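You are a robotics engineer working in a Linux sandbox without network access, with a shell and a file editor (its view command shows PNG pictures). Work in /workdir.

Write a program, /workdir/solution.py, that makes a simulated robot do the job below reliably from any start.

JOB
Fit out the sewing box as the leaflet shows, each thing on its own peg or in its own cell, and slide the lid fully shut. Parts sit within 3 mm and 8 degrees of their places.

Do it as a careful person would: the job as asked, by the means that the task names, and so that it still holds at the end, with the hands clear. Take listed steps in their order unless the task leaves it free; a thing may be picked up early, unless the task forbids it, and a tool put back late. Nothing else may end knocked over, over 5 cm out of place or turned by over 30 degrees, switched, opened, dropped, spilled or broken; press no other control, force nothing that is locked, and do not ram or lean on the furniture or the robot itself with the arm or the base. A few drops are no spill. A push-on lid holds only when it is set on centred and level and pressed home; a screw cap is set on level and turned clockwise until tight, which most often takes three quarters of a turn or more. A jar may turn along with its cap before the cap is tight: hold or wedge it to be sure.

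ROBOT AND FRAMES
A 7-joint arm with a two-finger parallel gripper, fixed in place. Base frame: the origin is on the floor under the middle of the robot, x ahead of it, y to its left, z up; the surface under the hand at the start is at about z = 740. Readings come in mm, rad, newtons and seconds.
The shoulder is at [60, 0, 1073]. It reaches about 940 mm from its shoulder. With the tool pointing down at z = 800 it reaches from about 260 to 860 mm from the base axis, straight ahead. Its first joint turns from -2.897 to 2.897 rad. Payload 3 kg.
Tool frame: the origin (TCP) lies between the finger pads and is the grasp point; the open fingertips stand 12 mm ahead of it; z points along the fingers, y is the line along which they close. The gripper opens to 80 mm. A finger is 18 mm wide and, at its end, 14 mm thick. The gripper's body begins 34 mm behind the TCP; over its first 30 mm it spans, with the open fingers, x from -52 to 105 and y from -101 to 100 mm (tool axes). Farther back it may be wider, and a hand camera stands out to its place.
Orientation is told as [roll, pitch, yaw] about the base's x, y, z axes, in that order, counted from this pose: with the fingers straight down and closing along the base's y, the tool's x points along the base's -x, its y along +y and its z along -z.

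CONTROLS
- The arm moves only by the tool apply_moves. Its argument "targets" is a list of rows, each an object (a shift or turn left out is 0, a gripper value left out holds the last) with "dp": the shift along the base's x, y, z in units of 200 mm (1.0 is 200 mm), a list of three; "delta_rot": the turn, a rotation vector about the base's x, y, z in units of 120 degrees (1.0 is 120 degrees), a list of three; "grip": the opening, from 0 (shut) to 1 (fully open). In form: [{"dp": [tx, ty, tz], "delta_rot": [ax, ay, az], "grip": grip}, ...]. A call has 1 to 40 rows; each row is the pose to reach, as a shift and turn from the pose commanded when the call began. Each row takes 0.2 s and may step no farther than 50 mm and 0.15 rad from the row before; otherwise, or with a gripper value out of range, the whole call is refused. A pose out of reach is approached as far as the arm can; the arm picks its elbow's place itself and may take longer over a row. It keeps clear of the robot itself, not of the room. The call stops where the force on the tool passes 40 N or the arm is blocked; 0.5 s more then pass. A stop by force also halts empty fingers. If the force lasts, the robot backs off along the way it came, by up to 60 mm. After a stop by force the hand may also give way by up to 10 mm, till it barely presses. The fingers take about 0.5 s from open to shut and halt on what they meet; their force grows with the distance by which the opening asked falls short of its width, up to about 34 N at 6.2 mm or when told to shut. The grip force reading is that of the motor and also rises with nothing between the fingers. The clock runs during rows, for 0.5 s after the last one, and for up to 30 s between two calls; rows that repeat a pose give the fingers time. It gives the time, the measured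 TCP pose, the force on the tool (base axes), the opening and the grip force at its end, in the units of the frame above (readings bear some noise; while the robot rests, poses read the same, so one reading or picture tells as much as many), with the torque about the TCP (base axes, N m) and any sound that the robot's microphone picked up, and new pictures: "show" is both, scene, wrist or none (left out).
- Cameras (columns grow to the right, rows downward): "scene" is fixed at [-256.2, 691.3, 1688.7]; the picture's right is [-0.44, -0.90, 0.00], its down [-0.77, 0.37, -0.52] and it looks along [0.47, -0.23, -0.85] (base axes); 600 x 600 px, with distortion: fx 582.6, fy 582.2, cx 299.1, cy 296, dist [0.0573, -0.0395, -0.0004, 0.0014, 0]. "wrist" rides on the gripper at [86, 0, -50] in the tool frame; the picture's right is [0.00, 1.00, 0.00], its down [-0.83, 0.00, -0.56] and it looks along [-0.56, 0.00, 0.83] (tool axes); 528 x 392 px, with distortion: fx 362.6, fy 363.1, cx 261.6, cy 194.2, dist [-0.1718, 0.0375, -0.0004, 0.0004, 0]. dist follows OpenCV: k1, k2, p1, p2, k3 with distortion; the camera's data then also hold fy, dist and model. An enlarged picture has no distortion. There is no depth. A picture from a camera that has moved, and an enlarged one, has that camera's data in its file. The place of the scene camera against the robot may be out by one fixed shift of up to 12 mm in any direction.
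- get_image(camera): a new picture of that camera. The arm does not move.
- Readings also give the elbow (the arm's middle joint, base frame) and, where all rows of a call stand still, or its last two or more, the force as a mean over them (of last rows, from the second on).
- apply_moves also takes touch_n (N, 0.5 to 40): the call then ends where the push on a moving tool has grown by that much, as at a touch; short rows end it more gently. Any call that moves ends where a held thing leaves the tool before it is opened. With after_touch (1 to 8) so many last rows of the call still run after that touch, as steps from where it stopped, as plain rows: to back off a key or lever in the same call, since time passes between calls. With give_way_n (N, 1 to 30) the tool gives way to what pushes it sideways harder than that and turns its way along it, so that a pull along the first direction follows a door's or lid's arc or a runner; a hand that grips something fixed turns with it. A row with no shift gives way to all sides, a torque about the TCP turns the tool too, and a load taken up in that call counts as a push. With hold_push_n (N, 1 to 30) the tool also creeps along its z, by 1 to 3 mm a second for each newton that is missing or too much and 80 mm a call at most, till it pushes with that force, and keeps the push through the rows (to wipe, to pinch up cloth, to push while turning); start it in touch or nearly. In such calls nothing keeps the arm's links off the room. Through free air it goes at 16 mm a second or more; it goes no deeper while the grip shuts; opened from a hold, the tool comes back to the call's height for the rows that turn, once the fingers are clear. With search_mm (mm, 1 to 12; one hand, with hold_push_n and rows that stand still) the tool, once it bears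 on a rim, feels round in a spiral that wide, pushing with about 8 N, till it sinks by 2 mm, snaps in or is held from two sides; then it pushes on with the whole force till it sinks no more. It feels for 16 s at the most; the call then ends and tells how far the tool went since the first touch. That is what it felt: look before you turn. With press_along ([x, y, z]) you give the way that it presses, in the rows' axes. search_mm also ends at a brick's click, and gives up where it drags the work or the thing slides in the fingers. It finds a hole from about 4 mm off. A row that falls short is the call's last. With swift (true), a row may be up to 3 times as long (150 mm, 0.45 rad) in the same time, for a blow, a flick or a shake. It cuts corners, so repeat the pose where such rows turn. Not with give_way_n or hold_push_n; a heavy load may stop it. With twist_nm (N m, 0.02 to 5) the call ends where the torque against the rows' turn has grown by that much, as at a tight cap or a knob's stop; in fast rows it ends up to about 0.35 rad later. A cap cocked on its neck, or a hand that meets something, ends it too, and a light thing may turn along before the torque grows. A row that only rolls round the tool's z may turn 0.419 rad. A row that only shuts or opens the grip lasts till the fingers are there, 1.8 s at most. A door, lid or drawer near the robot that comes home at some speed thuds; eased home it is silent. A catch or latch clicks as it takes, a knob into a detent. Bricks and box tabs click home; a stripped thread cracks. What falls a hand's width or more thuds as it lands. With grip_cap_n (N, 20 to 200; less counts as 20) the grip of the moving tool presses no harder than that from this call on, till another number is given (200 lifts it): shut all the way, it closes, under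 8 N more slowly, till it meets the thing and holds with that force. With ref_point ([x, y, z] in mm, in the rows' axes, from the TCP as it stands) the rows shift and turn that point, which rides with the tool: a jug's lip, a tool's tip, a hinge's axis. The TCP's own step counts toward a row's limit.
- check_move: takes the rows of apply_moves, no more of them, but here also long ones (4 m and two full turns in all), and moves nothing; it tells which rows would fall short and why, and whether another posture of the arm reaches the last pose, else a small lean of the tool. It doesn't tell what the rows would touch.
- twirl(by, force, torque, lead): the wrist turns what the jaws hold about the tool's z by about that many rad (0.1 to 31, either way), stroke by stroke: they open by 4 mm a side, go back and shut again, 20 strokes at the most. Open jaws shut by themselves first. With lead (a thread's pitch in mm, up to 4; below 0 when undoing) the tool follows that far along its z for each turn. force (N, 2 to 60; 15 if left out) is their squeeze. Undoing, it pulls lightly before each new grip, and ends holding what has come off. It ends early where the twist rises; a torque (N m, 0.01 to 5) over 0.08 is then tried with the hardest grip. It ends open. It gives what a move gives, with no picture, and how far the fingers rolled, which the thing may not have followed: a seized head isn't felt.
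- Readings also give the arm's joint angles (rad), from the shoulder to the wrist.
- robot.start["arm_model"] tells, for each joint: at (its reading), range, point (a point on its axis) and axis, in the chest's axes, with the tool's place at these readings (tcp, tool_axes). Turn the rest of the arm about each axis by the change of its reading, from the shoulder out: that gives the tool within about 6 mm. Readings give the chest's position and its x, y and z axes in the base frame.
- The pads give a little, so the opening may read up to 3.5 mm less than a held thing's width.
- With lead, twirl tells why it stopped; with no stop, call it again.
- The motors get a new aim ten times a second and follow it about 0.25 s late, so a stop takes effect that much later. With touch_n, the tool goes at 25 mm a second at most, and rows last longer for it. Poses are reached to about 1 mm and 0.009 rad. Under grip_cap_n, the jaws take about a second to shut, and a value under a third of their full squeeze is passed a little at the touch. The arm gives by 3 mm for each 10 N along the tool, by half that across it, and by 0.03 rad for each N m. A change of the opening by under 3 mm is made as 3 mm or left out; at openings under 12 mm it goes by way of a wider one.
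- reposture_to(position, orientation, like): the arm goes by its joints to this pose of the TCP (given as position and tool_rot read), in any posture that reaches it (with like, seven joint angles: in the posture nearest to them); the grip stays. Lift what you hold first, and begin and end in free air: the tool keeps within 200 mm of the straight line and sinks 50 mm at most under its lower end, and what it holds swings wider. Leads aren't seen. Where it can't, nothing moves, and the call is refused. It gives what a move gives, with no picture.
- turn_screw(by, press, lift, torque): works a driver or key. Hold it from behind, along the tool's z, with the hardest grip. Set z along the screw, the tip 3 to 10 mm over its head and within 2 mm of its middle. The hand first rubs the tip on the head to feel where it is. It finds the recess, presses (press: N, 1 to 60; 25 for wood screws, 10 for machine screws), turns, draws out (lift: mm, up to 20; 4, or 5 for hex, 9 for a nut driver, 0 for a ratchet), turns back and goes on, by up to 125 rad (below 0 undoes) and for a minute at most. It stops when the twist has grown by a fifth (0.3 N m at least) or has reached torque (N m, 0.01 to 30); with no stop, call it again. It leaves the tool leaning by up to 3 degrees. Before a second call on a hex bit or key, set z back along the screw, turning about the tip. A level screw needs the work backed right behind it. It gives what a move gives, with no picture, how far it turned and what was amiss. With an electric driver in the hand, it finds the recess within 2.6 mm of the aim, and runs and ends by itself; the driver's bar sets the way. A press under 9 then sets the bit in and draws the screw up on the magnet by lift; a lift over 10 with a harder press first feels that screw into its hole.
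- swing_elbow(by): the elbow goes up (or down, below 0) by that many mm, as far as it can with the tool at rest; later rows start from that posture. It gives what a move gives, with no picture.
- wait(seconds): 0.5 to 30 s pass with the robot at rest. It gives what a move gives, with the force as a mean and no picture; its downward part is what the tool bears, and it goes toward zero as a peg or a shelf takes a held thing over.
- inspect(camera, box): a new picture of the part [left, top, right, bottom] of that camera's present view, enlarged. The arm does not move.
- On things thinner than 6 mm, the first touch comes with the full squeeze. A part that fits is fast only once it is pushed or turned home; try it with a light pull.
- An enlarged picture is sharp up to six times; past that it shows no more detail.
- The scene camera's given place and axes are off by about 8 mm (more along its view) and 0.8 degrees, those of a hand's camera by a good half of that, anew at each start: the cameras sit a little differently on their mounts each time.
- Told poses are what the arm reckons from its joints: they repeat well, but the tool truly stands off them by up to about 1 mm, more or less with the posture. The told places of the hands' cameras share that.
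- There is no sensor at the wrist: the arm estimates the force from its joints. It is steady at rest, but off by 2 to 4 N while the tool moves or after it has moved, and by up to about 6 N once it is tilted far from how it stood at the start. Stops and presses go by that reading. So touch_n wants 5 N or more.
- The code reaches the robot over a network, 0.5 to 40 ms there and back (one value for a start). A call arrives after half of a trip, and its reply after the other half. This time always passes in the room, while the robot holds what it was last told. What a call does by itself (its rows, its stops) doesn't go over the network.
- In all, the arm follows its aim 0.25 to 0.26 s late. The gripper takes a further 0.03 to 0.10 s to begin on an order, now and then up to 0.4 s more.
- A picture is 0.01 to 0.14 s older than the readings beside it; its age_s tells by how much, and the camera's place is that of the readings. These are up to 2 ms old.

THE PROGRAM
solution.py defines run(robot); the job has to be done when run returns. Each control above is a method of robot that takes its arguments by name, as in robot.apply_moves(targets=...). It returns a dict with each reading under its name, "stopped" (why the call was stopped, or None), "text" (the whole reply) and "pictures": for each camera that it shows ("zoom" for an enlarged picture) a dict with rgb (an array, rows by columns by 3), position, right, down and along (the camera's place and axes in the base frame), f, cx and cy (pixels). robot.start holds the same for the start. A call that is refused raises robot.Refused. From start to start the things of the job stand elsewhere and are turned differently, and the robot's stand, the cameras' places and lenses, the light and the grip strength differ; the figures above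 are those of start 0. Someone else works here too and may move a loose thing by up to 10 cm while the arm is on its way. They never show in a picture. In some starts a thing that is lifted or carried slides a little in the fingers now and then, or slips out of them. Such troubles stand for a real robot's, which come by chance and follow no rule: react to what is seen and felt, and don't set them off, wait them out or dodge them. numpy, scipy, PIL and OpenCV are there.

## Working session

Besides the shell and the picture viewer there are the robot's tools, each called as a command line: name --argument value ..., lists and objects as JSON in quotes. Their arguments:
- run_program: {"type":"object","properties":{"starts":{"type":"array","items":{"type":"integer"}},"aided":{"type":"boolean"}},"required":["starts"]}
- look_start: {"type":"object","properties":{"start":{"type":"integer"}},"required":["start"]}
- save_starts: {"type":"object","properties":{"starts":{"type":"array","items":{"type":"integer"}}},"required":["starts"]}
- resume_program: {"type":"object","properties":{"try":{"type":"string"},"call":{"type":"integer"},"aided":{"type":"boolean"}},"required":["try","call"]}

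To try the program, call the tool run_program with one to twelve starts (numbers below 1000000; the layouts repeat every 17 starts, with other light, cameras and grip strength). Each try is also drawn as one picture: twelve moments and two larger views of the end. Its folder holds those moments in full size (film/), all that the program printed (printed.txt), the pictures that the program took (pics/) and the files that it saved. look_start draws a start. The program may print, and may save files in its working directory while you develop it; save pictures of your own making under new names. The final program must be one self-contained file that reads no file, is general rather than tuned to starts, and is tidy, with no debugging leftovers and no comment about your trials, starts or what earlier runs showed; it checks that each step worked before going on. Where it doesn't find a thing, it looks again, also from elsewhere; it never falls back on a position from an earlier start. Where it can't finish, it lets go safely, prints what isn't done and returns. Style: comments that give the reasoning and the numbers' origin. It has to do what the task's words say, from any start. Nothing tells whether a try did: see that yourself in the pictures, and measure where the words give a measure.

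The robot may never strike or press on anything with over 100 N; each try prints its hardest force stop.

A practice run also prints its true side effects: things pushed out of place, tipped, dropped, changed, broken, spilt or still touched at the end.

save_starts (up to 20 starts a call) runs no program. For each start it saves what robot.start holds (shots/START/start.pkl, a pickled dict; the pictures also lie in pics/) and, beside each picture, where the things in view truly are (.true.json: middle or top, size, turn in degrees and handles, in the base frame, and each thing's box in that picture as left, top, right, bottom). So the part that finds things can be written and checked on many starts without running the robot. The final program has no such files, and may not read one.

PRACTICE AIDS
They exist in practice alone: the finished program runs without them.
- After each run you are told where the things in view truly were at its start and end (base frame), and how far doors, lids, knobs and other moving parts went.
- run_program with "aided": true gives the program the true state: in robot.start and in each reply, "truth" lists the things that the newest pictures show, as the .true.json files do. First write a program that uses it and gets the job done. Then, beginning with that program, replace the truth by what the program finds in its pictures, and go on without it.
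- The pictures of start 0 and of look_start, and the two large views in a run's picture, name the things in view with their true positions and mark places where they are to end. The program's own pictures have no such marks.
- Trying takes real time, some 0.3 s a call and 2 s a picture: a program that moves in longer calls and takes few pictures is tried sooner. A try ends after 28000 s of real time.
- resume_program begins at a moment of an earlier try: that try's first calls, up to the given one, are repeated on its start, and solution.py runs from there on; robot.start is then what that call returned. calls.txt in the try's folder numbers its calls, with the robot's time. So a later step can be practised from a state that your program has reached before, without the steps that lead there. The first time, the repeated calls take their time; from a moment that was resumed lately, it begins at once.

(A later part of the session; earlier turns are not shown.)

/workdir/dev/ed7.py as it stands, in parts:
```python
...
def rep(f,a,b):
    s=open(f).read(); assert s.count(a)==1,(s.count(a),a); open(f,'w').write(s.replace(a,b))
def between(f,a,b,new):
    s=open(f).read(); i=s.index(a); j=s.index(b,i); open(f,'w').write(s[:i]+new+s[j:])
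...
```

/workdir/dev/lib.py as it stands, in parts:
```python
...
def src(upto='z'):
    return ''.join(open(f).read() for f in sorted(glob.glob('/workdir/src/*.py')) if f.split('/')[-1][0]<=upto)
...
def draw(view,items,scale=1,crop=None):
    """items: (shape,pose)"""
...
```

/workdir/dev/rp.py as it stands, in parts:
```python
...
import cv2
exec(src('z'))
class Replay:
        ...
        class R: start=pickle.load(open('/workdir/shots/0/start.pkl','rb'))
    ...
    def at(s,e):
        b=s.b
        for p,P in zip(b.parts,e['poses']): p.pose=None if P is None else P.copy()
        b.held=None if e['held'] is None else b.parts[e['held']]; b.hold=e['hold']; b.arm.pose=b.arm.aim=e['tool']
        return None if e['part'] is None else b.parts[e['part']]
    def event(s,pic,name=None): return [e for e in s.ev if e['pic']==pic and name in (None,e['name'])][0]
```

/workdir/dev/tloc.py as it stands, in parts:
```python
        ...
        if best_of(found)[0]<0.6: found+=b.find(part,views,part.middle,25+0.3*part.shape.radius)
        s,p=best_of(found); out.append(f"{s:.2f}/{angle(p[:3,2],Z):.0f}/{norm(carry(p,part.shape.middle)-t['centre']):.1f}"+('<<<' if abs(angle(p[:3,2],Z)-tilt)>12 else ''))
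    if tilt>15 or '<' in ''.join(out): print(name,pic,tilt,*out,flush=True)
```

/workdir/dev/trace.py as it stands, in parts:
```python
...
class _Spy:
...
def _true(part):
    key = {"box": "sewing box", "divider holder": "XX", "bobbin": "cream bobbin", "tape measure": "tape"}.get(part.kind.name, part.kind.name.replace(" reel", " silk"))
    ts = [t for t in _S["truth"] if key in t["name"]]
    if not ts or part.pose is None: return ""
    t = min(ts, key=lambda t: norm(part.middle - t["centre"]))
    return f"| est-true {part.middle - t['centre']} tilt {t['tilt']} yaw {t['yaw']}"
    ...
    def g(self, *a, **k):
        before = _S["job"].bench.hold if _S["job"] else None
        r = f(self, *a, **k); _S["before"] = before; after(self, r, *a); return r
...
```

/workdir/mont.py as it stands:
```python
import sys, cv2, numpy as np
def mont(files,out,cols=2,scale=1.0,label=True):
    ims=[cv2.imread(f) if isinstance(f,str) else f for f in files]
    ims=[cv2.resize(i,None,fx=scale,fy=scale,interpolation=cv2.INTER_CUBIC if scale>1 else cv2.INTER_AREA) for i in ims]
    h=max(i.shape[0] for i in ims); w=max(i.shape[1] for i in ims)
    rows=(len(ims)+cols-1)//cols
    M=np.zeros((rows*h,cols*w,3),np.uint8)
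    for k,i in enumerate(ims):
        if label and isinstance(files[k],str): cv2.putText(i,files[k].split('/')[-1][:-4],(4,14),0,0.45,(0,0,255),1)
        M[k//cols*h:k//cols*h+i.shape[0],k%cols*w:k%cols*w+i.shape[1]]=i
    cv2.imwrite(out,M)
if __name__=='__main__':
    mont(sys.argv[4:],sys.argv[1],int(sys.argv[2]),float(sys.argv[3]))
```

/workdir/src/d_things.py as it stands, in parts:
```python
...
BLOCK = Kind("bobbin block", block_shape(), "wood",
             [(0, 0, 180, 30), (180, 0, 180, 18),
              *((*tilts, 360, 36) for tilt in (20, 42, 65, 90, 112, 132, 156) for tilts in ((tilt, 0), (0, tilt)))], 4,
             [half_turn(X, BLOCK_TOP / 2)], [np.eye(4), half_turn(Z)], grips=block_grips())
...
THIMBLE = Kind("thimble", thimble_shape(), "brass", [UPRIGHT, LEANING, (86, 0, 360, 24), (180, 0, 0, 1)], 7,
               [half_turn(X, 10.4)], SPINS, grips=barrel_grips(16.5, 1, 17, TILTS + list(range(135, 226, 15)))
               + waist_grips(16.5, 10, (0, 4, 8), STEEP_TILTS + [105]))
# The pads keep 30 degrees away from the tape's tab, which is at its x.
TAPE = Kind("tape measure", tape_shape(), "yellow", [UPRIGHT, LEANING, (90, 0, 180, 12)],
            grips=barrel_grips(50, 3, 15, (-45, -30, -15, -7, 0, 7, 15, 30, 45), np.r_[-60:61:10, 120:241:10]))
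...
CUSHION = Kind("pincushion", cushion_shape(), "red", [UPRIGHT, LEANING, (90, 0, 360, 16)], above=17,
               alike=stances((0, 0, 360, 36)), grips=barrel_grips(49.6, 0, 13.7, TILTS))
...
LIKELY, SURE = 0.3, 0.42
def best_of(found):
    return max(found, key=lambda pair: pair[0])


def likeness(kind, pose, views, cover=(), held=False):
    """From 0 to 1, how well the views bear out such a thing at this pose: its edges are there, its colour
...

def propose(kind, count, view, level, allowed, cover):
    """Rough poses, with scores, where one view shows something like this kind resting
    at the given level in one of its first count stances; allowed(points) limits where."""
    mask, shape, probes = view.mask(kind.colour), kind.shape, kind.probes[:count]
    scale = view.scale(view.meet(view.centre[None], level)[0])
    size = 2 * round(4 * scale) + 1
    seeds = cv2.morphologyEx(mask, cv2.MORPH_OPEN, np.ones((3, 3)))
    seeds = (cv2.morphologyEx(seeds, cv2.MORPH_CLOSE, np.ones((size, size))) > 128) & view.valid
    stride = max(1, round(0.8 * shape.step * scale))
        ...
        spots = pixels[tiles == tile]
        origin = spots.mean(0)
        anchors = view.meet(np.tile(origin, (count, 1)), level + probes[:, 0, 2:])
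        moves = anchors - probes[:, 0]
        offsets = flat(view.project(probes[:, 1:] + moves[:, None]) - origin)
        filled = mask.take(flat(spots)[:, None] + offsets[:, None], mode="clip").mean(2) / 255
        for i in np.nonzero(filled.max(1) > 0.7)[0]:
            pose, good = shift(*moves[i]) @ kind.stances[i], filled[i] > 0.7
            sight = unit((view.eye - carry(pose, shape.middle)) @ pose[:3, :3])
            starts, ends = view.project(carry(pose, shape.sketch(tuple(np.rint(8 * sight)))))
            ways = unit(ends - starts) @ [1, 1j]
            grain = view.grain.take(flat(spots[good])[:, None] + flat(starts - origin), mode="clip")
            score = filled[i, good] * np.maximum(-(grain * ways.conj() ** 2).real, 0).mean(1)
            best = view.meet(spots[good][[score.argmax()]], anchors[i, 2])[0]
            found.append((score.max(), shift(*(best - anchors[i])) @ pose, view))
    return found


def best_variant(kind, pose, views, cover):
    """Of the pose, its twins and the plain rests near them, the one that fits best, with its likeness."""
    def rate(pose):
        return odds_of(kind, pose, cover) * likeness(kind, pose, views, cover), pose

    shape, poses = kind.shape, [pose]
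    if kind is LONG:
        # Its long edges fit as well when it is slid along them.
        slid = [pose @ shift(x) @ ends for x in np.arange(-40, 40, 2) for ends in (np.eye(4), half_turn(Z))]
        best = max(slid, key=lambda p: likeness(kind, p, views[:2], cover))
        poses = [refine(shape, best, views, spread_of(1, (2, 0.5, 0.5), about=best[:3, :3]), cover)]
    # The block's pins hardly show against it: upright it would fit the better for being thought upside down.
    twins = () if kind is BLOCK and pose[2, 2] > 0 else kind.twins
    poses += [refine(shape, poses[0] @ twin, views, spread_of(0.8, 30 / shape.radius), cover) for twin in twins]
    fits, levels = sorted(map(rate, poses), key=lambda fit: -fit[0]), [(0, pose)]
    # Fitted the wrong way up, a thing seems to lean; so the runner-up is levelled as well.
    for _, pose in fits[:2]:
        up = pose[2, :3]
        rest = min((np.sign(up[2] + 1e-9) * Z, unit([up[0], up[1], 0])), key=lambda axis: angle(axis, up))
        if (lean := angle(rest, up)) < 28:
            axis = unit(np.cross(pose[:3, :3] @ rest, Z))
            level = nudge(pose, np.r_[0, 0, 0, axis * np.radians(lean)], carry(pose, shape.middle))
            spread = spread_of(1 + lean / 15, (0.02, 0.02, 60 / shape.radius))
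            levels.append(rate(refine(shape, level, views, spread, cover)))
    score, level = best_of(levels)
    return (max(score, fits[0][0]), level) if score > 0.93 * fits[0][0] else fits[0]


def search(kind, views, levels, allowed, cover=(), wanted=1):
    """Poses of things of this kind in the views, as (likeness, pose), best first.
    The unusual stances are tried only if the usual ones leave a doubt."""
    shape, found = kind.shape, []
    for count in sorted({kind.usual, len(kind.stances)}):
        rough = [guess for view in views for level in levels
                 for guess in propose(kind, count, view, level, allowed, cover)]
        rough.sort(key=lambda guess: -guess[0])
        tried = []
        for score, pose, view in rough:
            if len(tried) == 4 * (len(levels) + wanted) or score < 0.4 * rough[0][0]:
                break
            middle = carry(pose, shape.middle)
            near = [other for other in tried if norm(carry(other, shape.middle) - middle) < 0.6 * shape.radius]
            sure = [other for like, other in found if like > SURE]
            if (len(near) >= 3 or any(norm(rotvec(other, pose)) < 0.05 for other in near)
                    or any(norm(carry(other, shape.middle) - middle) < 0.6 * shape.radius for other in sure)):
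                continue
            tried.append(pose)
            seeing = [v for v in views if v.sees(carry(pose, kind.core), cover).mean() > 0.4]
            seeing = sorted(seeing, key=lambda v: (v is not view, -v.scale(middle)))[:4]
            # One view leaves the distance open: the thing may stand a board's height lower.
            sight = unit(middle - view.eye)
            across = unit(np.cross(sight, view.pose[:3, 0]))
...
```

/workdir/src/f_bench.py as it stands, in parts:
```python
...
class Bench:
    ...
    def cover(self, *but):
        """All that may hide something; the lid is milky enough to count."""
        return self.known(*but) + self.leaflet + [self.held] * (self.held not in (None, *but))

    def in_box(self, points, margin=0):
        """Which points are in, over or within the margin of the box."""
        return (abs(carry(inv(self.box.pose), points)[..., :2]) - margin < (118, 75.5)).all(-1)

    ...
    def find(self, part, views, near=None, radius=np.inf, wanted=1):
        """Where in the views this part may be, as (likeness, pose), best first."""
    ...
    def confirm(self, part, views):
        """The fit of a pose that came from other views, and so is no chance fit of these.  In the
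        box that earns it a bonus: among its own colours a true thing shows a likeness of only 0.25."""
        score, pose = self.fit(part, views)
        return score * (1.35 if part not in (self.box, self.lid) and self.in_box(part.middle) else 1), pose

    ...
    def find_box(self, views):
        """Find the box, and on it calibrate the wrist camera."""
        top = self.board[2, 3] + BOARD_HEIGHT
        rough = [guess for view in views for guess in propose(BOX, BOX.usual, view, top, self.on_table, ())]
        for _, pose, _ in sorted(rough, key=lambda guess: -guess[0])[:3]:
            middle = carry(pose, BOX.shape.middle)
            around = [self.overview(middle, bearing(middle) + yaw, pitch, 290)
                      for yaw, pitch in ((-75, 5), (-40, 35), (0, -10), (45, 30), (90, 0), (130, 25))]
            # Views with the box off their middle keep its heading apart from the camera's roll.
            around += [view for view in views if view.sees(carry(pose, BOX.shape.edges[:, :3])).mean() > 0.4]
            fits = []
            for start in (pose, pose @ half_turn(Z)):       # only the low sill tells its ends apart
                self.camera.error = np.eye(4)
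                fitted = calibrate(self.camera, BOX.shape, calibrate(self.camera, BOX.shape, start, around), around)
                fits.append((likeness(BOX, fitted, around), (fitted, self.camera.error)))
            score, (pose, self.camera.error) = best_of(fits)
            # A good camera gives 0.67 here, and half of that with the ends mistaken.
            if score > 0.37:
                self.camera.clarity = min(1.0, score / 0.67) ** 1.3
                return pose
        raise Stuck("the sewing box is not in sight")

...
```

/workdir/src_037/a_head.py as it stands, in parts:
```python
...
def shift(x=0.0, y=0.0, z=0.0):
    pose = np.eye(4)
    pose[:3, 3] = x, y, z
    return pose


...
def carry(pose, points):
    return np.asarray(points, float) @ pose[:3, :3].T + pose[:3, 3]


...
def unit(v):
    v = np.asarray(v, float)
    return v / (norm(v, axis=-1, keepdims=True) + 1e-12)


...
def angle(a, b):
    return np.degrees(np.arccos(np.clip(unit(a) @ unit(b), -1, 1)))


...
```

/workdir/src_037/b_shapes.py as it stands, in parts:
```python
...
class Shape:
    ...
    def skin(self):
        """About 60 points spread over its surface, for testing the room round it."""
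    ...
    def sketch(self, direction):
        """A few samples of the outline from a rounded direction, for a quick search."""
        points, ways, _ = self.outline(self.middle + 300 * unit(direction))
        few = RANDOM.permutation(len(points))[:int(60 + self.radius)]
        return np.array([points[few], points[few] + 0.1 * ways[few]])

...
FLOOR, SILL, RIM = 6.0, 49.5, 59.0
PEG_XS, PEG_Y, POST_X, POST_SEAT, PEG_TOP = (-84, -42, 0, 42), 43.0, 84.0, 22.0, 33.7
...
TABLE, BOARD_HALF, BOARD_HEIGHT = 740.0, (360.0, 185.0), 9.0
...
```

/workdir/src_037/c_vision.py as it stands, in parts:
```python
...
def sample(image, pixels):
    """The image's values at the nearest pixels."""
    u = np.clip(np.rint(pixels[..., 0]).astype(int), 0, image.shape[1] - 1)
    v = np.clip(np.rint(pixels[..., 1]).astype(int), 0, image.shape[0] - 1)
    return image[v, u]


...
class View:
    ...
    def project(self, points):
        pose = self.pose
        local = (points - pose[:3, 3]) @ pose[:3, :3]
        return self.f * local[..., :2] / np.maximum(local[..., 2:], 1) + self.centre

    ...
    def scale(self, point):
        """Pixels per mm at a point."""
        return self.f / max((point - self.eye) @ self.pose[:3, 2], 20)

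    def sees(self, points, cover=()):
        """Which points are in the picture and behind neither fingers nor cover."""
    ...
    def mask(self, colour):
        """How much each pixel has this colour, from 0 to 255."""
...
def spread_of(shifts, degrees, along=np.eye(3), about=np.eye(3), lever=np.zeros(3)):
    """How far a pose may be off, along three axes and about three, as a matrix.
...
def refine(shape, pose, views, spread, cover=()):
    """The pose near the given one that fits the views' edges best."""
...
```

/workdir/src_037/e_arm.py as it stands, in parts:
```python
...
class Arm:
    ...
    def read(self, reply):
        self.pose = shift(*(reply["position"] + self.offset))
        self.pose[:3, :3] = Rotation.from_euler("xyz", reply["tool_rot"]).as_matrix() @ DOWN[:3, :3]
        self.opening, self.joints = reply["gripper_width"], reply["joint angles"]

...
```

```bash
cd /workdir/dev && cat lib.py | head -30; cat > tloc2.py <<'E'
import sys,time
from lib import *
import cv2
V=sys.argv[1]
code=src('z')
if V=='two':
    code=code.replace('''        for score, pose, view in rough:
            if len(tried) == 4 * (len(levels) + wanted) or score < 0.4 * rough[0][0]:
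                break
''','''        rough = [guess for guess in rough if guess[0] >= 0.4 * rough[0][0]]
        for most, (score, pose, view) in itertools.product((3, 7), rough):
            if len(tried) == 4 * (len(levels) + wanted):
                break
''').replace("len(near) >= 3 or","len(near) >= most or")
exec(code); exec(open('rp.py').read().split("exec(src('z'))")[1])
KEY={"bobbin": "cream bobbin", "tape measure": "tape"}
n=bad=0; T=0
for d in sorted(glob.glob('/workdir/runs/03[1-8]*/trace.pkl'))[int(sys.argv[2])::2]:
    name=d.split('/')[-2]; R=Replay(name); b=R.b; k=0
    for e in R.ev:
        if e['name']!='locate' or e['part']<3 or e['poses'][e['part']] is None or not e['truth']: continue
        part=R.at(e)
        if not part.kind.is_round: continue
        key=KEY.get(part.kind.name, part.kind.name.replace(" reel", " silk"))
        ts=[t for t in e['truth'] if key in t['name']]
        if not ts: continue
        t=min(ts,key=lambda t:norm(part.middle-t['centre']))
        fold=(lambda a:a) if part.kind in (THIMBLE,CUSHION) else (lambda a:min(a,180-a))
        if fold(t['tilt'])<12 or norm(part.middle-t['centre'])>10: continue
        k+=1
        if k>4 and part.kind is not THIMBLE: continue
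        views=[R.view(e['pic']-1),R.view(e['pic'])]
        part.pose=shift(*t['centre']+np.array([2,-1,1]))@shift(*-part.shape.middle)
        t0=time.time()
        found=[b.confirm(part,views)]
        if best_of(found)[0]<0.6: found+=b.find(part,views,part.middle,25+0.3*part.shape.radius)
        T+=time.time()-t0
        s,p=best_of(found); n+=1
        if abs(fold(angle(p[:3,2],Z))-fold(t['tilt']))>8 or norm(carry(p,part.shape.middle)-t['centre'])>3.5:
            bad+=1; print(name,e['pic'],part.kind.name,t['tilt'],f"{s:.2f}/{angle(p[:3,2],Z):.0f}/{norm(carry(p,part.shape.middle)-t['centre']):.1f}",'box' if b.in_box(part.middle) else '',flush=True)
print(V,n,bad,round(T))
E
(OMP_NUM_THREADS=1 timeout 570 python3 tloc2.py one 0 > /tmp/a0 2>&1 &) ; OMP_NUM_THREADS=1 timeout 570 python3 tloc2.py two 0 > /tmp/b0 2>&1; cat /tmp/a0 /tmp/b0
```

```text
import sys,pickle,glob,json,time
sys.path.insert(0,'/workdir'); sys.path.insert(0,'/workdir/meas')
from mont import mont
import numpy as np
np.set_printoptions(suppress=True,precision=2,linewidth=220)
def src(upto='z'):
    return ''.join(open(f).read() for f in sorted(glob.glob('/workdir/src/*.py')) if f.split('/')[-1][0]<=upto)
def survey(s):
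    d=glob.glob(f'/workdir/runs/01[01]_start{s}')[0]
    L=pickle.load(open(d+'/log.pkl','rb')); D={}; n='start'
    for c,p,*r in L:
        if c=='name': n=p
        else: D.setdefault(n,[]).append(p)
    truth,c,yaw=pickle.load(open(d+'/truth.pkl','rb'))
    return D,truth,c,yaw
def draw(view,items,scale=1,crop=None):
    """items: (shape,pose)"""
    import cv2
    from numpy.linalg import inv
    im=view.rgb[:,:,::-1]; o=np.zeros(2)
    if crop is not None:
        c=view.project(np.array(crop[0],float)); h=int(crop[1]*view.scale(np.array(crop[0],float))); o=np.round(c-h)
        im=cv2.getRectSubPix(np.ascontiguousarray(im),(2*h+1,2*h+1),(float(o[0]+h),float(o[1]+h))); scale=crop[2]/(2*h+1)
    im=cv2.resize(im,None,fx=scale,fy=scale,interpolation=cv2.INTER_CUBIC)
    for shape,pose in items:
        P=shape.outline((inv(pose)@np.r_[view.eye,1])[:3])[0]; P=P@pose[:3,:3].T+pose[:3,3]; P=P[view.sees(P)]
        for u in view.project(P)-o:
            cv2.circle(im,tuple(np.round(((u+.5)*scale-.5)*16).astype(int)),8,(0,255,0),-1,cv2.LINE_AA,4)
    return im
031_start65 110 pincushion 15 0.42/0/2.3 
033_start41 116 bobbin 37 0.46/26/0.8 
one 54 2 67
031_start65 110 pincushion 15 0.42/0/2.3 
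033_start41 116 bobbin 37 0.46/26/0.8 
two 54 2 72
```

```bash
cd /workdir/dev && (OMP_NUM_THREADS=1 timeout 570 python3 tloc2.py one 1 > /tmp/a0 2>&1 &) ; OMP_NUM_THREADS=1 timeout 570 python3 tloc2.py two 1 > /tmp/b0 2>&1; sleep 5; cat /tmp/a0 /tmp/b0
```

```text
031_start76 16 bobbin 90 0.23/17/2.9 
032_start36 104 thimble 22 0.34/0/2.3 box
032_start36 169 thimble 22 0.33/0/1.5 box
032_start36 177 thimble 22 0.34/5/1.0 box
036_start55 18 bobbin 90 0.25/6/2.9 
036_start55 99 bobbin 90 0.23/42/10.1 
038_start84 20 bobbin 90 0.34/40/1.0 
one 57 7 85
031_start76 16 bobbin 90 0.23/17/2.9 
032_start36 104 thimble 22 0.34/0/2.3 box
032_start36 169 thimble 22 0.33/0/1.5 box
032_start36 177 thimble 22 0.34/5/1.0 box
036_start55 18 bobbin 90 0.25/6/2.9 
036_start55 99 bobbin 90 0.24/45/10.4 
038_start84 20 bobbin 90 0.33/40/1.0 
two 57 7 83
```

```bash
cd /workdir && grep -h " p16\] locate" runs/031_start76/trace.txt | cut -c1-200; grep -h " p18\] locate\| p99\] locate" runs/036_start55/trace.txt| cut -c1-200; grep -h " p20\] locate" runs/038_start84/trace.txt| cut -c1-200; echo; grep -h "locate bobbin " runs/03[168]*/trace.txt | grep -v "block" | awk '{for(i=1;i<=NF;i++) if($i=="tilt") t[++k]=$(i+1); a=t[k-1]; b=t[k]; if(a>90)a=180-a; if(b>90)b=180-b; if(b>10||a>10) print}' | cut -c1-200; sed -n '/ p99\] locate/,+14p' runs/036_start55/trace.txt | cut -c1-200
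```

```text
[71s p16] locate bobbin find0.70 find0.62 find0.67 find0.80,0.70,0.63 fit0.43 find0.43 [ 196.6 -288.4    0.7] tilt 90 yaw 144 | est-true [ 1.4 -0.2 -0.1] tilt 90 yaw -36.0
[73s p18] locate bobbin fit0.38 find0.38,0.17,0.10 [ 342.5 -280.9    1.4] tilt 90 yaw 129 | est-true [-0.7 -0.4 -0.2] tilt 90 yaw -51.0
[623s p99] locate bobbin fit0.47 find0.46 [ 342.4 -280.     0.6] tilt 90 yaw 131 | est-true [-0.1 -0.2 -0.9] tilt 90 yaw -51.0
[86s p20] locate bobbin fit0.23 find0.34,0.10 [ 238.  -275.7    1.1] tilt 40 yaw 180 | est-true [-0.7 -0.5  0.6] tilt 90 yaw 129.0

[100s p22] locate bobbin fit0.20 find0.26 find0.24 find0.40 fit0.47 find0.47 [ 237.4 -275.2   -0.8] tilt 90 yaw 130 | est-true [-0.  -0.2  0.6] tilt 90 yaw 129.0
[738s p112] locate bobbin fit0.46 find0.32 [ 236.4 -276.1   -0.2] tilt 90 yaw 129 | est-true [ 0.2 -0.3  0.9] tilt 90 yaw 129.0
[71s p16] locate bobbin find0.67 find0.63 find0.65 find0.78,0.75,0.72 fit0.45 find0.45 [ 165.  -290.3    1.9] tilt 90 yaw 138 | est-true [-1.6 -0.8  0.5] tilt 90 yaw -43.0
[607s p90] locate bobbin fit0.48 find0.48 [ 164.8 -289.6    1.6] tilt 90 yaw 137 | est-true [-1.4 -0.8  0.1] tilt 90 yaw -43.0
[634s p94] locate bobbin fit0.39 find0.41 [ 268.9 -147.6   10.6] tilt 90 yaw 89 | est-true [-1.5  0.4 -0.2] tilt 90 yaw -90.0
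[647s p102] locate bobbin fit0.54 find0.29 [ 341.4 -280.6   -0.4] tilt 90 yaw 131 | est-true [ 0.9  2.7 -0.4] tilt 90 yaw -51.0
[682s p106] locate bobbin fit0.59 find0.58 [-240.1 -148.6    9.2] tilt 90 yaw 90 | est-true [-0.6  0.9  0. ] tilt 90 yaw -90.0
[82s p18] locate bobbin fit0.22 find0.30,0.25 [ 280.4 -292.5   -7.3] tilt 13 yaw 134 | est-true [-2.7 -2.3 -7.8] tilt 90 yaw -40.0
[852s p122] locate bobbin fit0.16 find0.47 [ 280.7 -287.7    0.3] tilt 90 yaw 141 | est-true [ 1.1  0.8 -0. ] tilt 90 yaw -40.0
[70s p16] locate bobbin find0.68 find0.62 find0.60 find0.74,0.70,0.40 fit0.51 find0.51 [ 142.3 -336.7    2.7] tilt 37 yaw -90 | est-true [ 1.7  0.9 -1.9] tilt 36 yaw 39.0
[76s p18] locate bobbin fit0.13 find0.46 [ 353.5 -245.8    1.6] tilt 30 yaw 1 | est-true [ 1.1  0.1 -1.5] tilt 36 yaw -154.0
[550s p90] locate bobbin fit0.52 find0.52 [ 143.4 -336.2    2.7] tilt 37 yaw -90 | est-true [ 1.5  0.6 -1.7] tilt 36 yaw 39.0
[623s p100] locate bobbin fit0.50 find0.48 [ 354.2 -244.3    2.2] tilt 36 yaw -0 | est-true [ 1.3  0.5 -1.1] tilt 36 yaw -155.0
[71s p16] locate bobbin find0.70 find0.62 find0.67 find0.80,0.70,0.63 fit0.43 find0.43 [ 196.6 -288.4    0.7] tilt 90 yaw 144 | est-true [ 1.4 -0.2 -0.1] tilt 90 yaw -36.0
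[609s p94] locate bobbin fit0.56 find0.55 [ 116.2 -280.     2.2] tilt 38 yaw -36 | est-true [ 0.8 -0.3 -0.6] tilt 38 yaw 130.0
[680s p104] locate bobbin fit0.41 find0.41 [ 198.4 -288.3    1.1] tilt 90 yaw 144 | est-true [ 1.5 -0.4  0.1] tilt 90 yaw -36.0
[68s p16] locate bobbin find0.67 find0.63 find0.70 find0.79,0.77,0.75 fit0.44 find0.44 [ 164.5 -290.6    1.6] tilt 90 yaw 138 | est-true [ 0.2 -0.5  0.1] tilt 90 yaw -43.0
[561s p90] locate bobbin fit0.45 find0.45 [ 164.6 -290.     1.9] tilt 90 yaw 137 | est-true [ 0.4 -0.5 -0.2] tilt 90 yaw -43.0
[591s p94] locate bobbin fit0.47 find0.49 [ 270.3 -148.2   10.7] tilt 90 yaw 88 | est-true [0.5 0.2 0.1] tilt 90 yaw -90.0
[73s p18] locate bobbin fit0.38 find0.38,0.17,0.10 [ 342.5 -280.9    1.4] tilt 90 yaw 129 | est-true [-0.7 -0.4 -0.2] tilt 90 yaw -51.0
[623s p99] locate bobbin fit0.47 find0.46 [ 342.4 -280.     0.6] tilt 90 yaw 131 | est-true [-0.1 -0.2 -0.9] tilt 90 yaw -51.0
[656s p103] locate bobbin fit0.56 find0.52 [-283.6 -178.5    9.4] tilt 90 yaw 90 | est-true [-0.2 -1.3 -0.4] tilt 90 yaw 90.0
[64s p16] locate bobbin find0.70 find0.64 find0.68 find0.79,0.79,0.33 fit0.15 find0.49 [ 353.4 -245.1    1.7] tilt 32 yaw -180 | est-true [-1.   0.8  0.2] tilt 36 yaw -154.0
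[70s p18] locate bobbin fit0.23 find0.51 [ 142.9 -336.4    1.5] tilt 36 yaw 44 | est-true [-1.   0.8 -0.4] tilt 36 yaw 39.0
[552s p90] locate bobbin fit0.57 find0.57 [ 354.7 -243.5    2.9] tilt 36 yaw -180 | est-true [-1.1  1.   0.7] tilt 36 yaw -155.0
[603s p96] locate bobbin fit0.50 find0.50 [ 144. -335.    2.] tilt 36 yaw 44 | est-true [-0.8  0.7 -0.6] tilt 36 yaw 38.0
[86s p20] locate bobbin fit0.23 find0.34,0.10 [ 238.  -275.7    1.1] tilt 40 yaw 180 | est-true [-0.7 -0.5  0.6] tilt 90 yaw 129.0
[744s p118] locate bobbin fit0.26 find0.30,0.28 find0.30 find0.33,0.25,0.24 fit0.23 find0.46 [ 236.3 -276.2    0.6] tilt 90 yaw 129 | est-true [-1.2 -0.9  0.4] tilt 90 yaw 129.0
[623s p99] locate bobbin fit0.47 find0.46 [ 342.4 -280.     0.6] tilt 90 yaw 131 | est-true [-0.1 -0.2 -0.9] tilt 90 yaw -51.0
[623s p99]   plan final=False cost 5.2 grip 4.0 w 11.7 rooms [ 4.5 10. ] (tilt 0 spin -96 r 443) (tilt 0 spin -37 r 539)
[636s p100]   grasp True opening 11.1
[644s p101]   hold 0.48 moved [0.4 0.1 0.5] turned [ 0.2 -0.1 -0.1] w 11.1 | est-true [-0.3 -0.  -1. ] tilt 88 yaw 86.0
[648s p101]   let go off home [-303.4 -123.7  -19.7] force [-0.4, 0.5, 0.6] q [-3  5 22]
[656s p103] locate bobbin fit0.56 find0.52 [-283.6 -178.5    9.4] tilt 90 yaw 90 | est-true [-0.2 -1.3 -0.4] tilt 90 yaw 90.0
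[656s p103]   plan final=False cost 10.1 grip 0.4 w 20.2 rooms [3.5 4.5] (tilt 45 spin 52 r 538) (tilt 15 spin 83 r 542)
[667s p104]   grasp True opening 18.3
[672s p105]   hold 0.49 moved [-0.1 -0.   0.2] turned [ 0.  -0.3 -0. ] w 18.3 | est-true [-0.8 -0.9 -0.3] tilt 150 yaw -176.0
[676s p105]   let go off home [-303.6 -123.   -18.8] force [-0.7, 0.1, 1.1] q [21 -3 36]
[683s p107] locate bobbin fit0.12 find0.74 [-283.1 -173.8    5.8] tilt 0 yaw -150 | est-true [-0.5 -0.3 -1. ] tilt 180 yaw -173.0
[683s p107]   plan final=True cost 17.6 grip 4.9 w 20.2 rooms [8.6 1.4] (tilt 0 spin -97 r 542) (tilt 0 spin -46 r 561)
[695s p108]   grasp True opening 18.0
[700s p109]   hold 0.41 moved [ 0.2 -0.1  0. ] turned [-0.  -0.6 -0. ] w 18.0 | est-true [-0.7 -0.6 -0.5] tilt 180 yaw -157.0
[705s p109]   let go off home [ 0.   0.2 11.3] force [1.3, 0.3, 1.9] q [-16  17  30]
```

```bash
cd /workdir/dev && cat > tloc3.py <<'E'
from rp import *
np.set_printoptions(suppress=True,precision=2,linewidth=200)
ims=[]
for name,pic,ref in (('036_start55',99,99),('031_start76',16,16),('038_start84',20,118),('032_start36',169,169),('031_start74',79,79)):
    R=Replay(name); b=R.b; e=R.event(pic,'locate'); part=R.at(e); kind=part.kind
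    true=R.event(ref,'locate')['poses'][R.event(ref,'locate')['part']]
    views=[R.view(pic-1),R.view(pic)]; cover=b.cover(part); mid=carry(true,part.shape.middle)
    true=refine(part.shape,true,views,spread_of(1,3),cover)
    top=b.board[2,3]+BOARD_HEIGHT
    levels=[top-3] if not b.in_box(mid) else top+np.linspace(FLOOR,PEG_TOP,3)
    rough=[g for v in views for l in levels for g in propose(kind,len(kind.stances),v,l,lambda p:norm((p-mid)[:,:2],axis=1)<30,cover)]
    rough.sort(key=lambda g:-g[0])
    def off(p):
        a=angle(p[:3,2],true[:3,2]); return a if kind is THIMBLE else min(a,180-a)
    print(name,pic,kind.name,f"true like {likeness(kind,true,views,cover):.2f}",len(rough))
    print('  ',' '.join(f"{s:.2f}/{off(p):.0f}/{norm(carry(p,part.shape.middle)-mid):.0f}" for s,p,v in rough[:12]))
    print('  good:',' '.join(f"#{i}:{s:.2f}/{off(p):.0f}/{norm(carry(p,part.shape.middle)-mid):.0f}" for i,(s,p,v) in enumerate(rough) if off(p)<12)[:200])
    ims.append(np.vstack([draw(v,[(part.shape,true)],crop=(mid,22,250))[:250,:250] for v in views]+[np.ascontiguousarray(cv2.resize(cv2.cvtColor(cv2.getRectSubPix(views[0].mask(kind.colour),(2*int(22*views[0].scale(mid)),)*2,tuple(map(float,views[0].project(mid)))),cv2.COLOR_GRAY2BGR),(250,250)))]))
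cv2.imwrite('/workdir/v/a.png',np.hstack(ims))
E
OMP_NUM_THREADS=1 timeout 570 python3 tloc3.py
```

```text
036_start55 99 bobbin true like 0.47 93
   0.32/47/11 0.31/5/15 0.30/73/10 0.30/68/11 0.30/62/11 0.30/45/12 0.27/5/9 0.27/90/9 0.27/11/9 0.27/75/11 0.25/21/10 0.24/51/12
  good: #1:0.31/5/15 #6:0.27/5/9 #8:0.27/11/9 #23:0.21/11/11
031_start76 16 bobbin true like 0.43 180
   0.32/74/16 0.30/74/16 0.28/56/18 0.27/74/12 0.26/87/16 0.26/86/16 0.26/66/10 0.25/40/14 0.25/86/17 0.25/81/14 0.23/31/9 0.23/87/7
  good: #15:0.22/6/8 #18:0.22/9/9 #29:0.21/9/8 #30:0.21/9/8 #42:0.20/6/11 #45:0.19/6/16 #69:0.18/9/28 #83:0.16/6/11
038_start84 20 bobbin true like 0.45 164
   0.32/77/10 0.29/90/6 0.29/75/12 0.28/49/11 0.28/88/15 0.28/52/10 0.27/8/10 0.27/70/11 0.27/7/10 0.26/74/8 0.26/57/11 0.26/47/12
  good: #6:0.27/8/10 #8:0.27/7/10 #20:0.24/7/8 #22:0.24/8/9 #114:0.11/8/15 #127:0.09/7/14
032_start36 169 thimble true like 0.49 619
   0.37/17/14 0.35/2/19 0.35/30/19 0.35/15/19 0.33/100/33 0.33/2/15 0.33/17/3 0.33/2/3 0.32/2/18 0.32/17/18 0.32/30/4 0.30/22/21
  good: #1:0.35/2/19 #5:0.33/2/15 #7:0.33/2/3 #8:0.32/2/18 #24:0.25/2/4 #57:0.21/2/8 #96:0.18/2/27 #111:0.17/2/24 #133:0.16/2/30 #135:0.16/2/24 #174:0.15/2/29 #194:0.14/2/27 #321:0.12/2/25 #348:0.11/2/25 #452
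031_start74 79 thimble true like 0.48 118
   0.33/114/14 0.32/105/15 0.31/9/8 0.29/90/16 0.28/95/12 0.28/18/9 0.27/166/17 0.27/17/9 0.27/18/15 0.26/32/15 0.26/166/11 0.26/179/15
  good: #2:0.31/9/8 #18:0.23/9/15 #82:0.13/9/10
```

View /workdir/v/a.png

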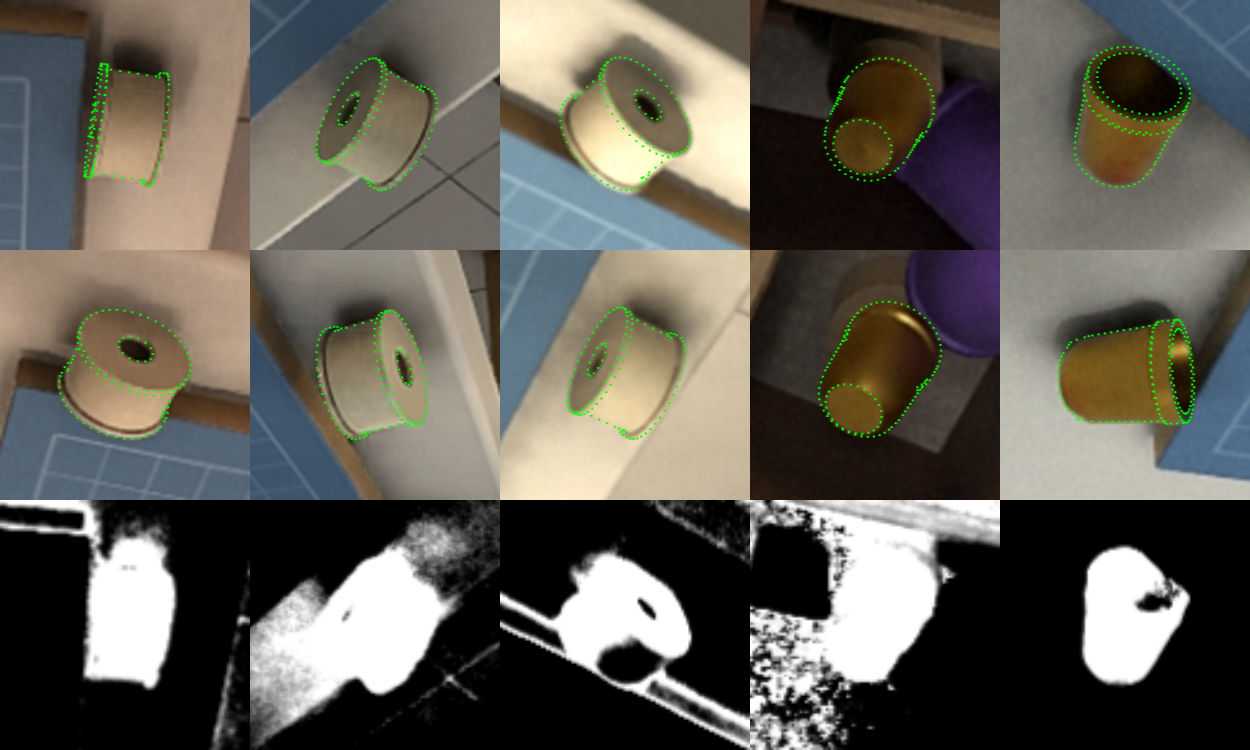

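```bash
cd /workdir && cp -r src src_038 && grep -n "def sample" -A12 src/*.py | cut -d- -f3- && cd dev && cat > ed22.py <<'E'
exec(open('ed7.py').read().split('rep(D,')[0])
rep(D,'''def best_variant(kind''','''def triangulate(kind, pose, view, views):
    """A rough pose from one view, slid along its line of sight to where all views show its outline best."""
    shape, middle = kind.shape, carry(pose, kind.shape.middle)
    slides, scores = np.outer(np.arange(-18, 19, 1.5), unit(middle - view.eye)), []
    for other in views:
        if sample(other.valid, other.project(middle[None]))[0] or other is view:
            starts, ways = outline_in(other, shape, pose)
            grain = sample(other.grain, starts + (other.project(middle + slides) - other.project(middle))[:, None])
            scores.append(np.maximum(-(grain * ways).real, 0).mean(1))
    scores = np.mean(scores, 0) - norm(slides, axis=1) / 1000
    return scores.max(), shift(*slides[scores.argmax()]) @ pose, view


def best_variant(kind''')
rep(D,'''def propose(kind''','''def outline_in(view, shape, pose):
    """A few pixels of a thing's outline, and the factors that make the picture's grain negative along it."""
    sight = unit((view.eye - carry(pose, shape.middle)) @ pose[:3, :3])
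    starts, ends = view.project(carry(pose, shape.sketch(tuple(np.rint(8 * sight)))))
    return starts, (unit(ends - starts) @ [1, -1j]) ** 2


def propose(kind''')
rep(D,'''            sight = unit((view.eye - carry(pose, shape.middle)) @ pose[:3, :3])
            starts, ends = view.project(carry(pose, shape.sketch(tuple(np.rint(8 * sight)))))
            ways = unit(ends - starts) @ [1, 1j]
            grain''','''            starts, ways = outline_in(view, shape, pose)
            grain''')
rep(D,"np.maximum(-(grain * ways.conj() ** 2).real, 0)","np.maximum(-(grain * ways).real, 0)")
rep(D,'''        rough.sort(key=lambda guess: -guess[0])
        tried = []
''','''        rough.sort(key=lambda guess: -guess[0])
        if kind.is_round:       # small and plain, they match many a chance outline in one view
            rough = sorted((triangulate(kind, *guess[1:], views) for guess in rough[:100]), key=lambda g: -g[0])
        tried = []
''')
E
python3 ed22.py;  (OMP_NUM_THREADS=1 timeout 570 python3 tloc2.py one 0 > /tmp/a0 2>&1 &) ; OMP_NUM_THREADS=1 timeout 570 python3 tloc2.py one 1 > /tmp/b0 2>&1; sleep 5; cat /tmp/a0 /tmp/b0
```

```text
src/c_vision.py:41:def sample(image, pixels):
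    """The image's values at the nearest pixels."""
    u = np.clip(np.rint(pixels[..., 0]).astype(int), 0, image.shape[1] - 1)
    v = np.clip(np.rint(pixels[..., 1]).astype(int), 0, image.shape[0] - 1)
    return image[v, u]


def warmth(rgb):
    return (rgb[..., 0] + rgb[..., 1] - 2 * rgb[..., 2]) / (rgb[..., 0] + rgb[..., 1] + rgb[..., 2] + 10)


class Camera:
    """What has been learned about a camera: its mount's error, its colour cast,
033_start41 116 bobbin 37 0.47/26/0.9 
one 54 1 51
032_start36 104 thimble 22 0.35/0/2.3 box
032_start36 169 thimble 22 0.34/4/2.1 box
032_start36 177 thimble 22 0.34/5/1.0 box
one 57 3 68
```

```bash
cd /workdir/dev && cat > tstock.py <<'E'
import sys,time
from lib import *
import cv2
V=sys.argv[1]
code=''.join(open(f).read() for f in sorted(glob.glob(f'/workdir/{V}/*.py')))
exec(code); exec(open('rp.py').read().split("exec(src('z'))")[1])
T=0; tot=np.zeros(4,int)
for d in sorted(glob.glob('/workdir/runs/03[168]*/trace.pkl'))+sorted(glob.glob('/workdir/runs/029*/trace.pkl')):
    name=d.split('/')[-2]; R=Replay(name); b=R.b
    e=[e for e in R.ev if e['name']=='stock'][0]; R.at(e)
    ref={p:p.pose for p in b.parts}
    for i,p in enumerate(b.parts):      # the first close look is the better reference
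        first=[x for x in R.ev if x['name']=='locate' and x['part']==i and x['pic']>e['pic']]
        if first and p.pose is not None and first[0]['poses'][i] is not None and norm(carry(first[0]['poses'][i],p.shape.middle)-p.middle)<12: ref[p]=first[0]['poses'][i]
    w=[n+1 for n,x in enumerate(R.S['pics']) if x[0]=='wrist'][:8]
    views=[R.view(n) for n in w]
    rounds=[p for p in b.parts if p.kind.is_round]
    for p in rounds: p.pose=None
    out=[]; t0=time.time()
    for kind in sorted({p.kind for p in rounds},key=lambda k:(-k.shape.radius,k.name)):
        parts=[p for p in rounds if p.kind is kind]; found=b.find(parts[0],views,wanted=len(parts))[:len(parts)]
        tot[3]+=len(parts)-len(found)
        for part,(s,pose) in zip(parts,found):
            part.pose=pose
            r=min((ref[p] for p in parts if ref[p] is not None),key=lambda r:norm(carry(r,kind.shape.middle)-part.middle))
            mm=norm(carry(r,kind.shape.middle)-part.middle); a=angle(r[:3,2],pose[:3,2]); a=a if kind in (THIMBLE,) else min(a,180-a)
            ok=mm<5 and a<12
            tot[0 if ok and s>SURE else 1 if ok else 2]+=1
            if not ok: out.append(f"{kind.name[:6]} {s:.2f}/{mm:.0f}/{a:.0f}")
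    T+=time.time()-t0
    if out: print(name,*out,flush=True)
print(V,'sure, unsure, wrong, missing',tot,round(T))
E
(OMP_NUM_THREADS=1 timeout 570 python3 tstock.py src_037 > /tmp/a0 2>&1 &) ; OMP_NUM_THREADS=1 timeout 570 python3 tstock.py src > /tmp/b0 2>&1; sleep 20; cat /tmp/a0 /tmp/b0
```

```text
031_start65 pincus 0.50/6/9
031_start67 pincus 0.63/7/19 tape m 0.33/2/24 bobbin 0.21/5/90
031_start72 pincus 0.72/6/8
031_start74 thimbl 0.38/7/75 bobbin 0.23/3/90
031_start75 bobbin 0.37/7/36 bobbin 0.25/1/58
031_start76 bobbin 0.29/6/22
036_start48 tape m 0.39/3/19
036_start58 pincus 0.56/5/14 bobbin 0.28/4/62
036_start63 pincus 0.45/3/22 thimbl 0.44/2/15
038_start80 pincus 0.54/2/22 thimbl 0.42/2/22
038_start84 tape m 0.34/3/23 pink r 0.27/6/28 bobbin 0.27/2/74
src_037 sure, unsure, wrong, missing [197   3  20   0] 76
031_start65 pincus 0.50/6/9
031_start67 pincus 0.63/7/19 bobbin 0.39/11/0
031_start69 green  0.65/6/0
031_start72 pincus 0.71/6/8
031_start74 thimbl 0.38/7/75 bobbin 0.25/4/70
031_start75 bobbin 0.32/5/36 bobbin 0.25/12/36
036_start55 bobbin 0.30/11/0
036_start58 pincus 0.57/6/14
036_start63 pincus 0.45/3/22 thimbl 0.44/2/15
038_start80 pincus 0.56/2/23 thimbl 0.42/2/23
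038_start84 pincus 0.57/17/19 bobbin 0.28/2/74
src sure, unsure, wrong, missing [200   2  17   1] 74
```

```bash
cd /workdir/dev && cat > ed23.py <<'E'
exec(open('ed7.py').read().split('rep(D,')[0])
between(D,'def triangulate','def best_variant','''def triangulate(kind, pose, view, views, cover):
    """A rough pose from one view, slid along its line of sight to where all views show its outline best.
    Gives that score, less a little for the way slid, the pose and the view."""
    shape, middle = kind.shape, carry(pose, kind.shape.middle)
    slides, scores = np.outer(np.arange(-15, 16, 1.5), unit(middle - view.eye)), []
    for other in views:
        if other is view or other.sees(carry(pose, shape.skin[:6])).all() and other.sees(middle[None], cover)[0]:
            starts, ways = outline_in(other, shape, pose)
            grain = sample(other.grain, starts + (other.project(middle + slides) - other.project(middle))[:, None])
            scores.append(np.maximum(-(grain * ways).real, 0).mean(1))
    scores = np.mean(scores, 0) - norm(slides, axis=1) / 700
    return scores.max(), shift(*slides[scores.argmax()]) @ pose, view


''')
rep(D,'''            rough = sorted((triangulate(kind, *guess[1:], views) for guess in rough[:100]), key=lambda g: -g[0])
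''','''            rough = [triangulate(kind, pose, view, views, cover) for _, pose, view in rough[:100]]
            rough.sort(key=lambda guess: -guess[0])
''')
E
python3 ed23.py;  (OMP_NUM_THREADS=1 timeout 570 python3 tstock.py src > /tmp/a0 2>&1 &) ; OMP_NUM_THREADS=1 timeout 570 python3 tloc2.py one 1 > /tmp/b0 2>&1;OMP_NUM_THREADS=1 timeout 570 python3 tloc2.py one 0 >> /tmp/b0 2>&1; sleep 5; cat /tmp/a0 /tmp/b0
```

```text
031_start65 pincus 0.50/6/9
031_start67 pincus 0.63/7/19 bobbin 0.39/11/0
031_start72 pincus 0.71/6/9 bobbin 0.53/11/3
031_start74 thimbl 0.38/7/75 bobbin 0.22/3/86
031_start75 bobbin 0.37/7/36 bobbin 0.31/4/36
031_start76 bobbin 0.12/507/74
036_start58 pincus 0.57/5/14
036_start63 pincus 0.45/3/22 thimbl 0.44/2/15
038_start80 pincus 0.38/11/13 thimbl 0.42/2/23
038_start84 pincus 0.56/17/19 bobbin 0.23/6/90
src sure, unsure, wrong, missing [200   2  17   1] 81
032_start36 104 thimble 22 0.34/0/2.3 box
032_start36 169 thimble 22 0.35/5/2.3 box
032_start36 177 thimble 22 0.34/5/1.0 box
one 57 3 63
031_start65 110 pincushion 15 0.42/0/2.3 
033_start41 116 bobbin 37 0.46/26/0.9 
one 54 2 52
```

```bash
cd /workdir/dev && sed -i 's/^T=0; tot=np.zeros(4,int)/T=0; tot=np.zeros(5,int); RANDOM=np.random.default_rng(int(sys.argv[2]))/; s/            if not ok: out.append/            tot[4]+=mm>8\n            if mm>8: out.append/; s/wrong, missing/wrong, missing, far/' tstock.py && (for s in 1 2 3; do OMP_NUM_THREADS=1 timeout 570 python3 tstock.py src_037 $s; done > /tmp/a0 2>&1 &) ; for s in 1 2 3; do OMP_NUM_THREADS=1 timeout 570 python3 tstock.py src $s; done > /tmp/b0 2>&1; sleep 10; cat /tmp/a0 /tmp/b0
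```

```text
src_037 sure, unsure, wrong, missing, far [197   4  19   0   0] 90
src_037 sure, unsure, wrong, missing, far [199   5  16   0   0] 91
src_037 sure, unsure, wrong, missing, far [197   5  18   0   0] 93
031_start67 bobbin 0.40/10/0
036_start55 bobbin 0.22/12/67
038_start84 pincus 0.56/17/19 bobbin 0.23/114/90
src sure, unsure, wrong, missing, far [201   2  16   1   4] 87
031_start67 bobbin 0.39/11/0
031_start72 bobbin 0.53/10/3
031_start76 bobbin 0.12/507/74
036_start55 bobbin 0.23/13/36
038_start84 pincus 0.57/17/19
src sure, unsure, wrong, missing, far [200   2  18   0   5] 88
031_start67 bobbin 0.40/11/0
031_start72 bobbin 0.53/10/3
038_start84 pincus 0.57/17/19
src sure, unsure, wrong, missing, far [199   2  17   2   3] 98
```

```bash
cd /workdir/dev && cat > ed24.py <<'E'
exec(open('ed7.py').read().split('rep(D,')[0])
rep(D,'''        if kind.is_round:       # small and plain, they match many a chance outline in one view
''','''        # A small plain thing matches many a chance outline; the few views of one spot can sort that out.
        if kind.is_round and len(views) <= 3:
''')
E
python3 ed24.py; cat > tloc4.py <<'E'
import sys,time
from lib import *
import cv2
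V=sys.argv[1]
exec(''.join(open(f).read() for f in sorted(glob.glob(f'/workdir/{V}/*.py')))); exec(open('rp.py').read().split("exec(src('z'))")[1])
KEY={"bobbin": "cream bobbin", "tape measure": "tape","box":"sewing box"}
n=bad=0; T=0
for d in sorted(glob.glob('/workdir/runs/03[3-8]*/trace.pkl'))[int(sys.argv[2])::2]:
    name=d.split('/')[-2]; R=Replay(name); b=R.b; k=0
    for e in R.ev:
        if e['name']!='locate' or e['part']<3 or e['poses'][e['part']] is None or not e['truth']: continue
        part=R.at(e)
        key=KEY.get(part.kind.name, part.kind.name.replace(" reel", " silk"))
        ts=[t for t in e['truth'] if key in t['name']]
        if not ts: continue
        t=min(ts,key=lambda t:norm(part.middle-t['centre']))
        fold=(lambda a:a) if part.kind in (THIMBLE,BLOCK) else (lambda a:min(a,180-a))
        if norm(part.middle-t['centre'])>6: continue
        views=[R.view(e['pic']-1),R.view(e['pic'])]
        t0=time.time()
        found=b.find(part,views,part.middle+(8,-8,0),25+0.3*part.shape.radius)+[(0,part.pose@shift(99))]
        T+=time.time()-t0
        s,p=best_of(found); n+=1
        if abs(fold(angle(p[:3,2],Z))-fold(t['tilt']))>10 or norm(carry(p,part.shape.middle)-t['centre'])>4:
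            bad+=1; print(name,e['pic'],part.kind.name,t['tilt'],f"{s:.2f}/{angle(p[:3,2],Z):.0f}/{norm(carry(p,part.shape.middle)-t['centre']):.1f}",'box' if b.in_box(part.middle) else '',flush=True)
print(V,n,bad,round(T))
E
(for s in 0 1; do OMP_NUM_THREADS=1 timeout 570 python3 tloc4.py src_037 $s; done > /tmp/a0 2>&1 &) ; for s in 0 1; do OMP_NUM_THREADS=1 timeout 570 python3 tloc4.py src $s; done > /tmp/b0 2>&1; sleep 10; cat /tmp/a0; echo; cat /tmp/b0
```

```text
033_start34 64 green reel 0 0.00/0/97.6 box
033_start41 116 bobbin 37 0.46/26/0.8 
034_start43 63 thimble 94 0.39/83/2.6 
035_start24 25 long divider 22 0.23/24/66.7 box
035_start37 129 short divider 90 0.38/0/20.2 
036_start53 90 bobbin 90 0.28/13/4.8 
038_start80 58 thimble 180 0.41/19/3.1 
038_start80 74 thimble 176 0.21/90/34.1 box
src_037 184 8 203
033_start36 18 bobbin 90 0.27/14/4.2 
033_start36 157 bobbin 149 0.74/0/5.2 
034_start38 18 bobbin 90 0.28/22/2.2 
034_start50 34 short divider 0 0.45/0/6.3 
035_start23 47 short divider 90 0.35/90/9.0 
035_start23 50 short divider 90 0.23/90/10.4 
035_start23 53 short divider 90 0.20/10/19.2 
035_start23 56 short divider 90 0.28/90/8.4 
035_start23 59 short divider 90 0.32/90/15.7 
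035_start23 62 short divider 90 0.25/90/9.9 
035_start23 81 short divider 90 0.53/0/54.6 
036_start55 18 bobbin 90 0.25/6/2.9 
036_start63 58 thimble 180 0.38/18/2.3 
036_start63 63 thimble 180 0.43/0/3.1 
038_start84 20 bobbin 90 0.34/40/1.0 
038_start84 118 bobbin 90 0.33/41/1.2 
src_037 224 16 234

033_start34 64 green reel 0 0.00/0/97.6 box
033_start41 116 bobbin 37 0.47/26/0.9 
035_start24 47 short divider 13 0.32/13/5.4 box
035_start37 129 short divider 90 0.38/0/20.2 
035_start37 132 short divider 0 0.47/90/44.4 
src 184 5 202
033_start36 157 bobbin 149 0.74/0/5.2 
035_start23 47 short divider 90 0.34/90/5.3 
035_start23 50 short divider 90 0.29/90/13.3 
035_start23 53 short divider 90 0.20/10/19.2 
035_start23 56 short divider 90 0.28/90/8.4 
035_start23 59 short divider 90 0.32/90/15.8 
035_start23 62 short divider 90 0.26/90/9.9 
035_start23 81 short divider 90 0.53/0/54.6 
src 224 8 242
```

```bash
cd /workdir && rm -rf src_t && cp -r src src_t && sed -i 's/if kind.is_round and len(views) <= 3:/if len(views) <= 3:/' src_t/d_things.py && cd dev && sed -i "s/        key=KEY.get/        if len(sys.argv)>3 and part.kind.is_round: continue\n        key=KEY.get/; s/^n=bad=0; T=0/n=bad=0; T=0; RANDOM=np.random.default_rng(5)/" tloc4.py && (for s in 0 1; do OMP_NUM_THREADS=1 timeout 570 python3 tloc4.py src_t $s x; done > /tmp/a0 2>&1 &) ; for s in 0 1; do OMP_NUM_THREADS=1 timeout 570 python3 tloc4.py src $s x; done > /tmp/b0 2>&1; sleep 15; cat /tmp/a0; echo; cat /tmp/b0
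```

```text
035_start37 129 short divider 90 0.38/0/20.2 
035_start37 132 short divider 0 0.47/90/44.4 
src_t 49 2 122
035_start23 50 short divider 90 0.24/90/9.3 
035_start23 53 short divider 90 0.20/90/10.2 
035_start23 56 short divider 90 0.21/72/13.4 
035_start23 81 short divider 90 0.53/0/54.6 
src_t 68 4 142

035_start24 25 long divider 22 0.32/53/95.5 box
035_start37 129 short divider 90 0.38/0/20.2 
035_start37 132 short divider 0 0.47/90/44.4 
src 49 3 121
035_start23 50 short divider 90 0.21/0/21.0 
035_start23 53 short divider 90 0.20/0/16.3 
035_start23 56 short divider 90 0.20/0/16.3 
035_start23 62 short divider 90 0.25/90/10.0 
035_start23 81 short divider 90 0.53/0/54.6 
src 68 5 135
```

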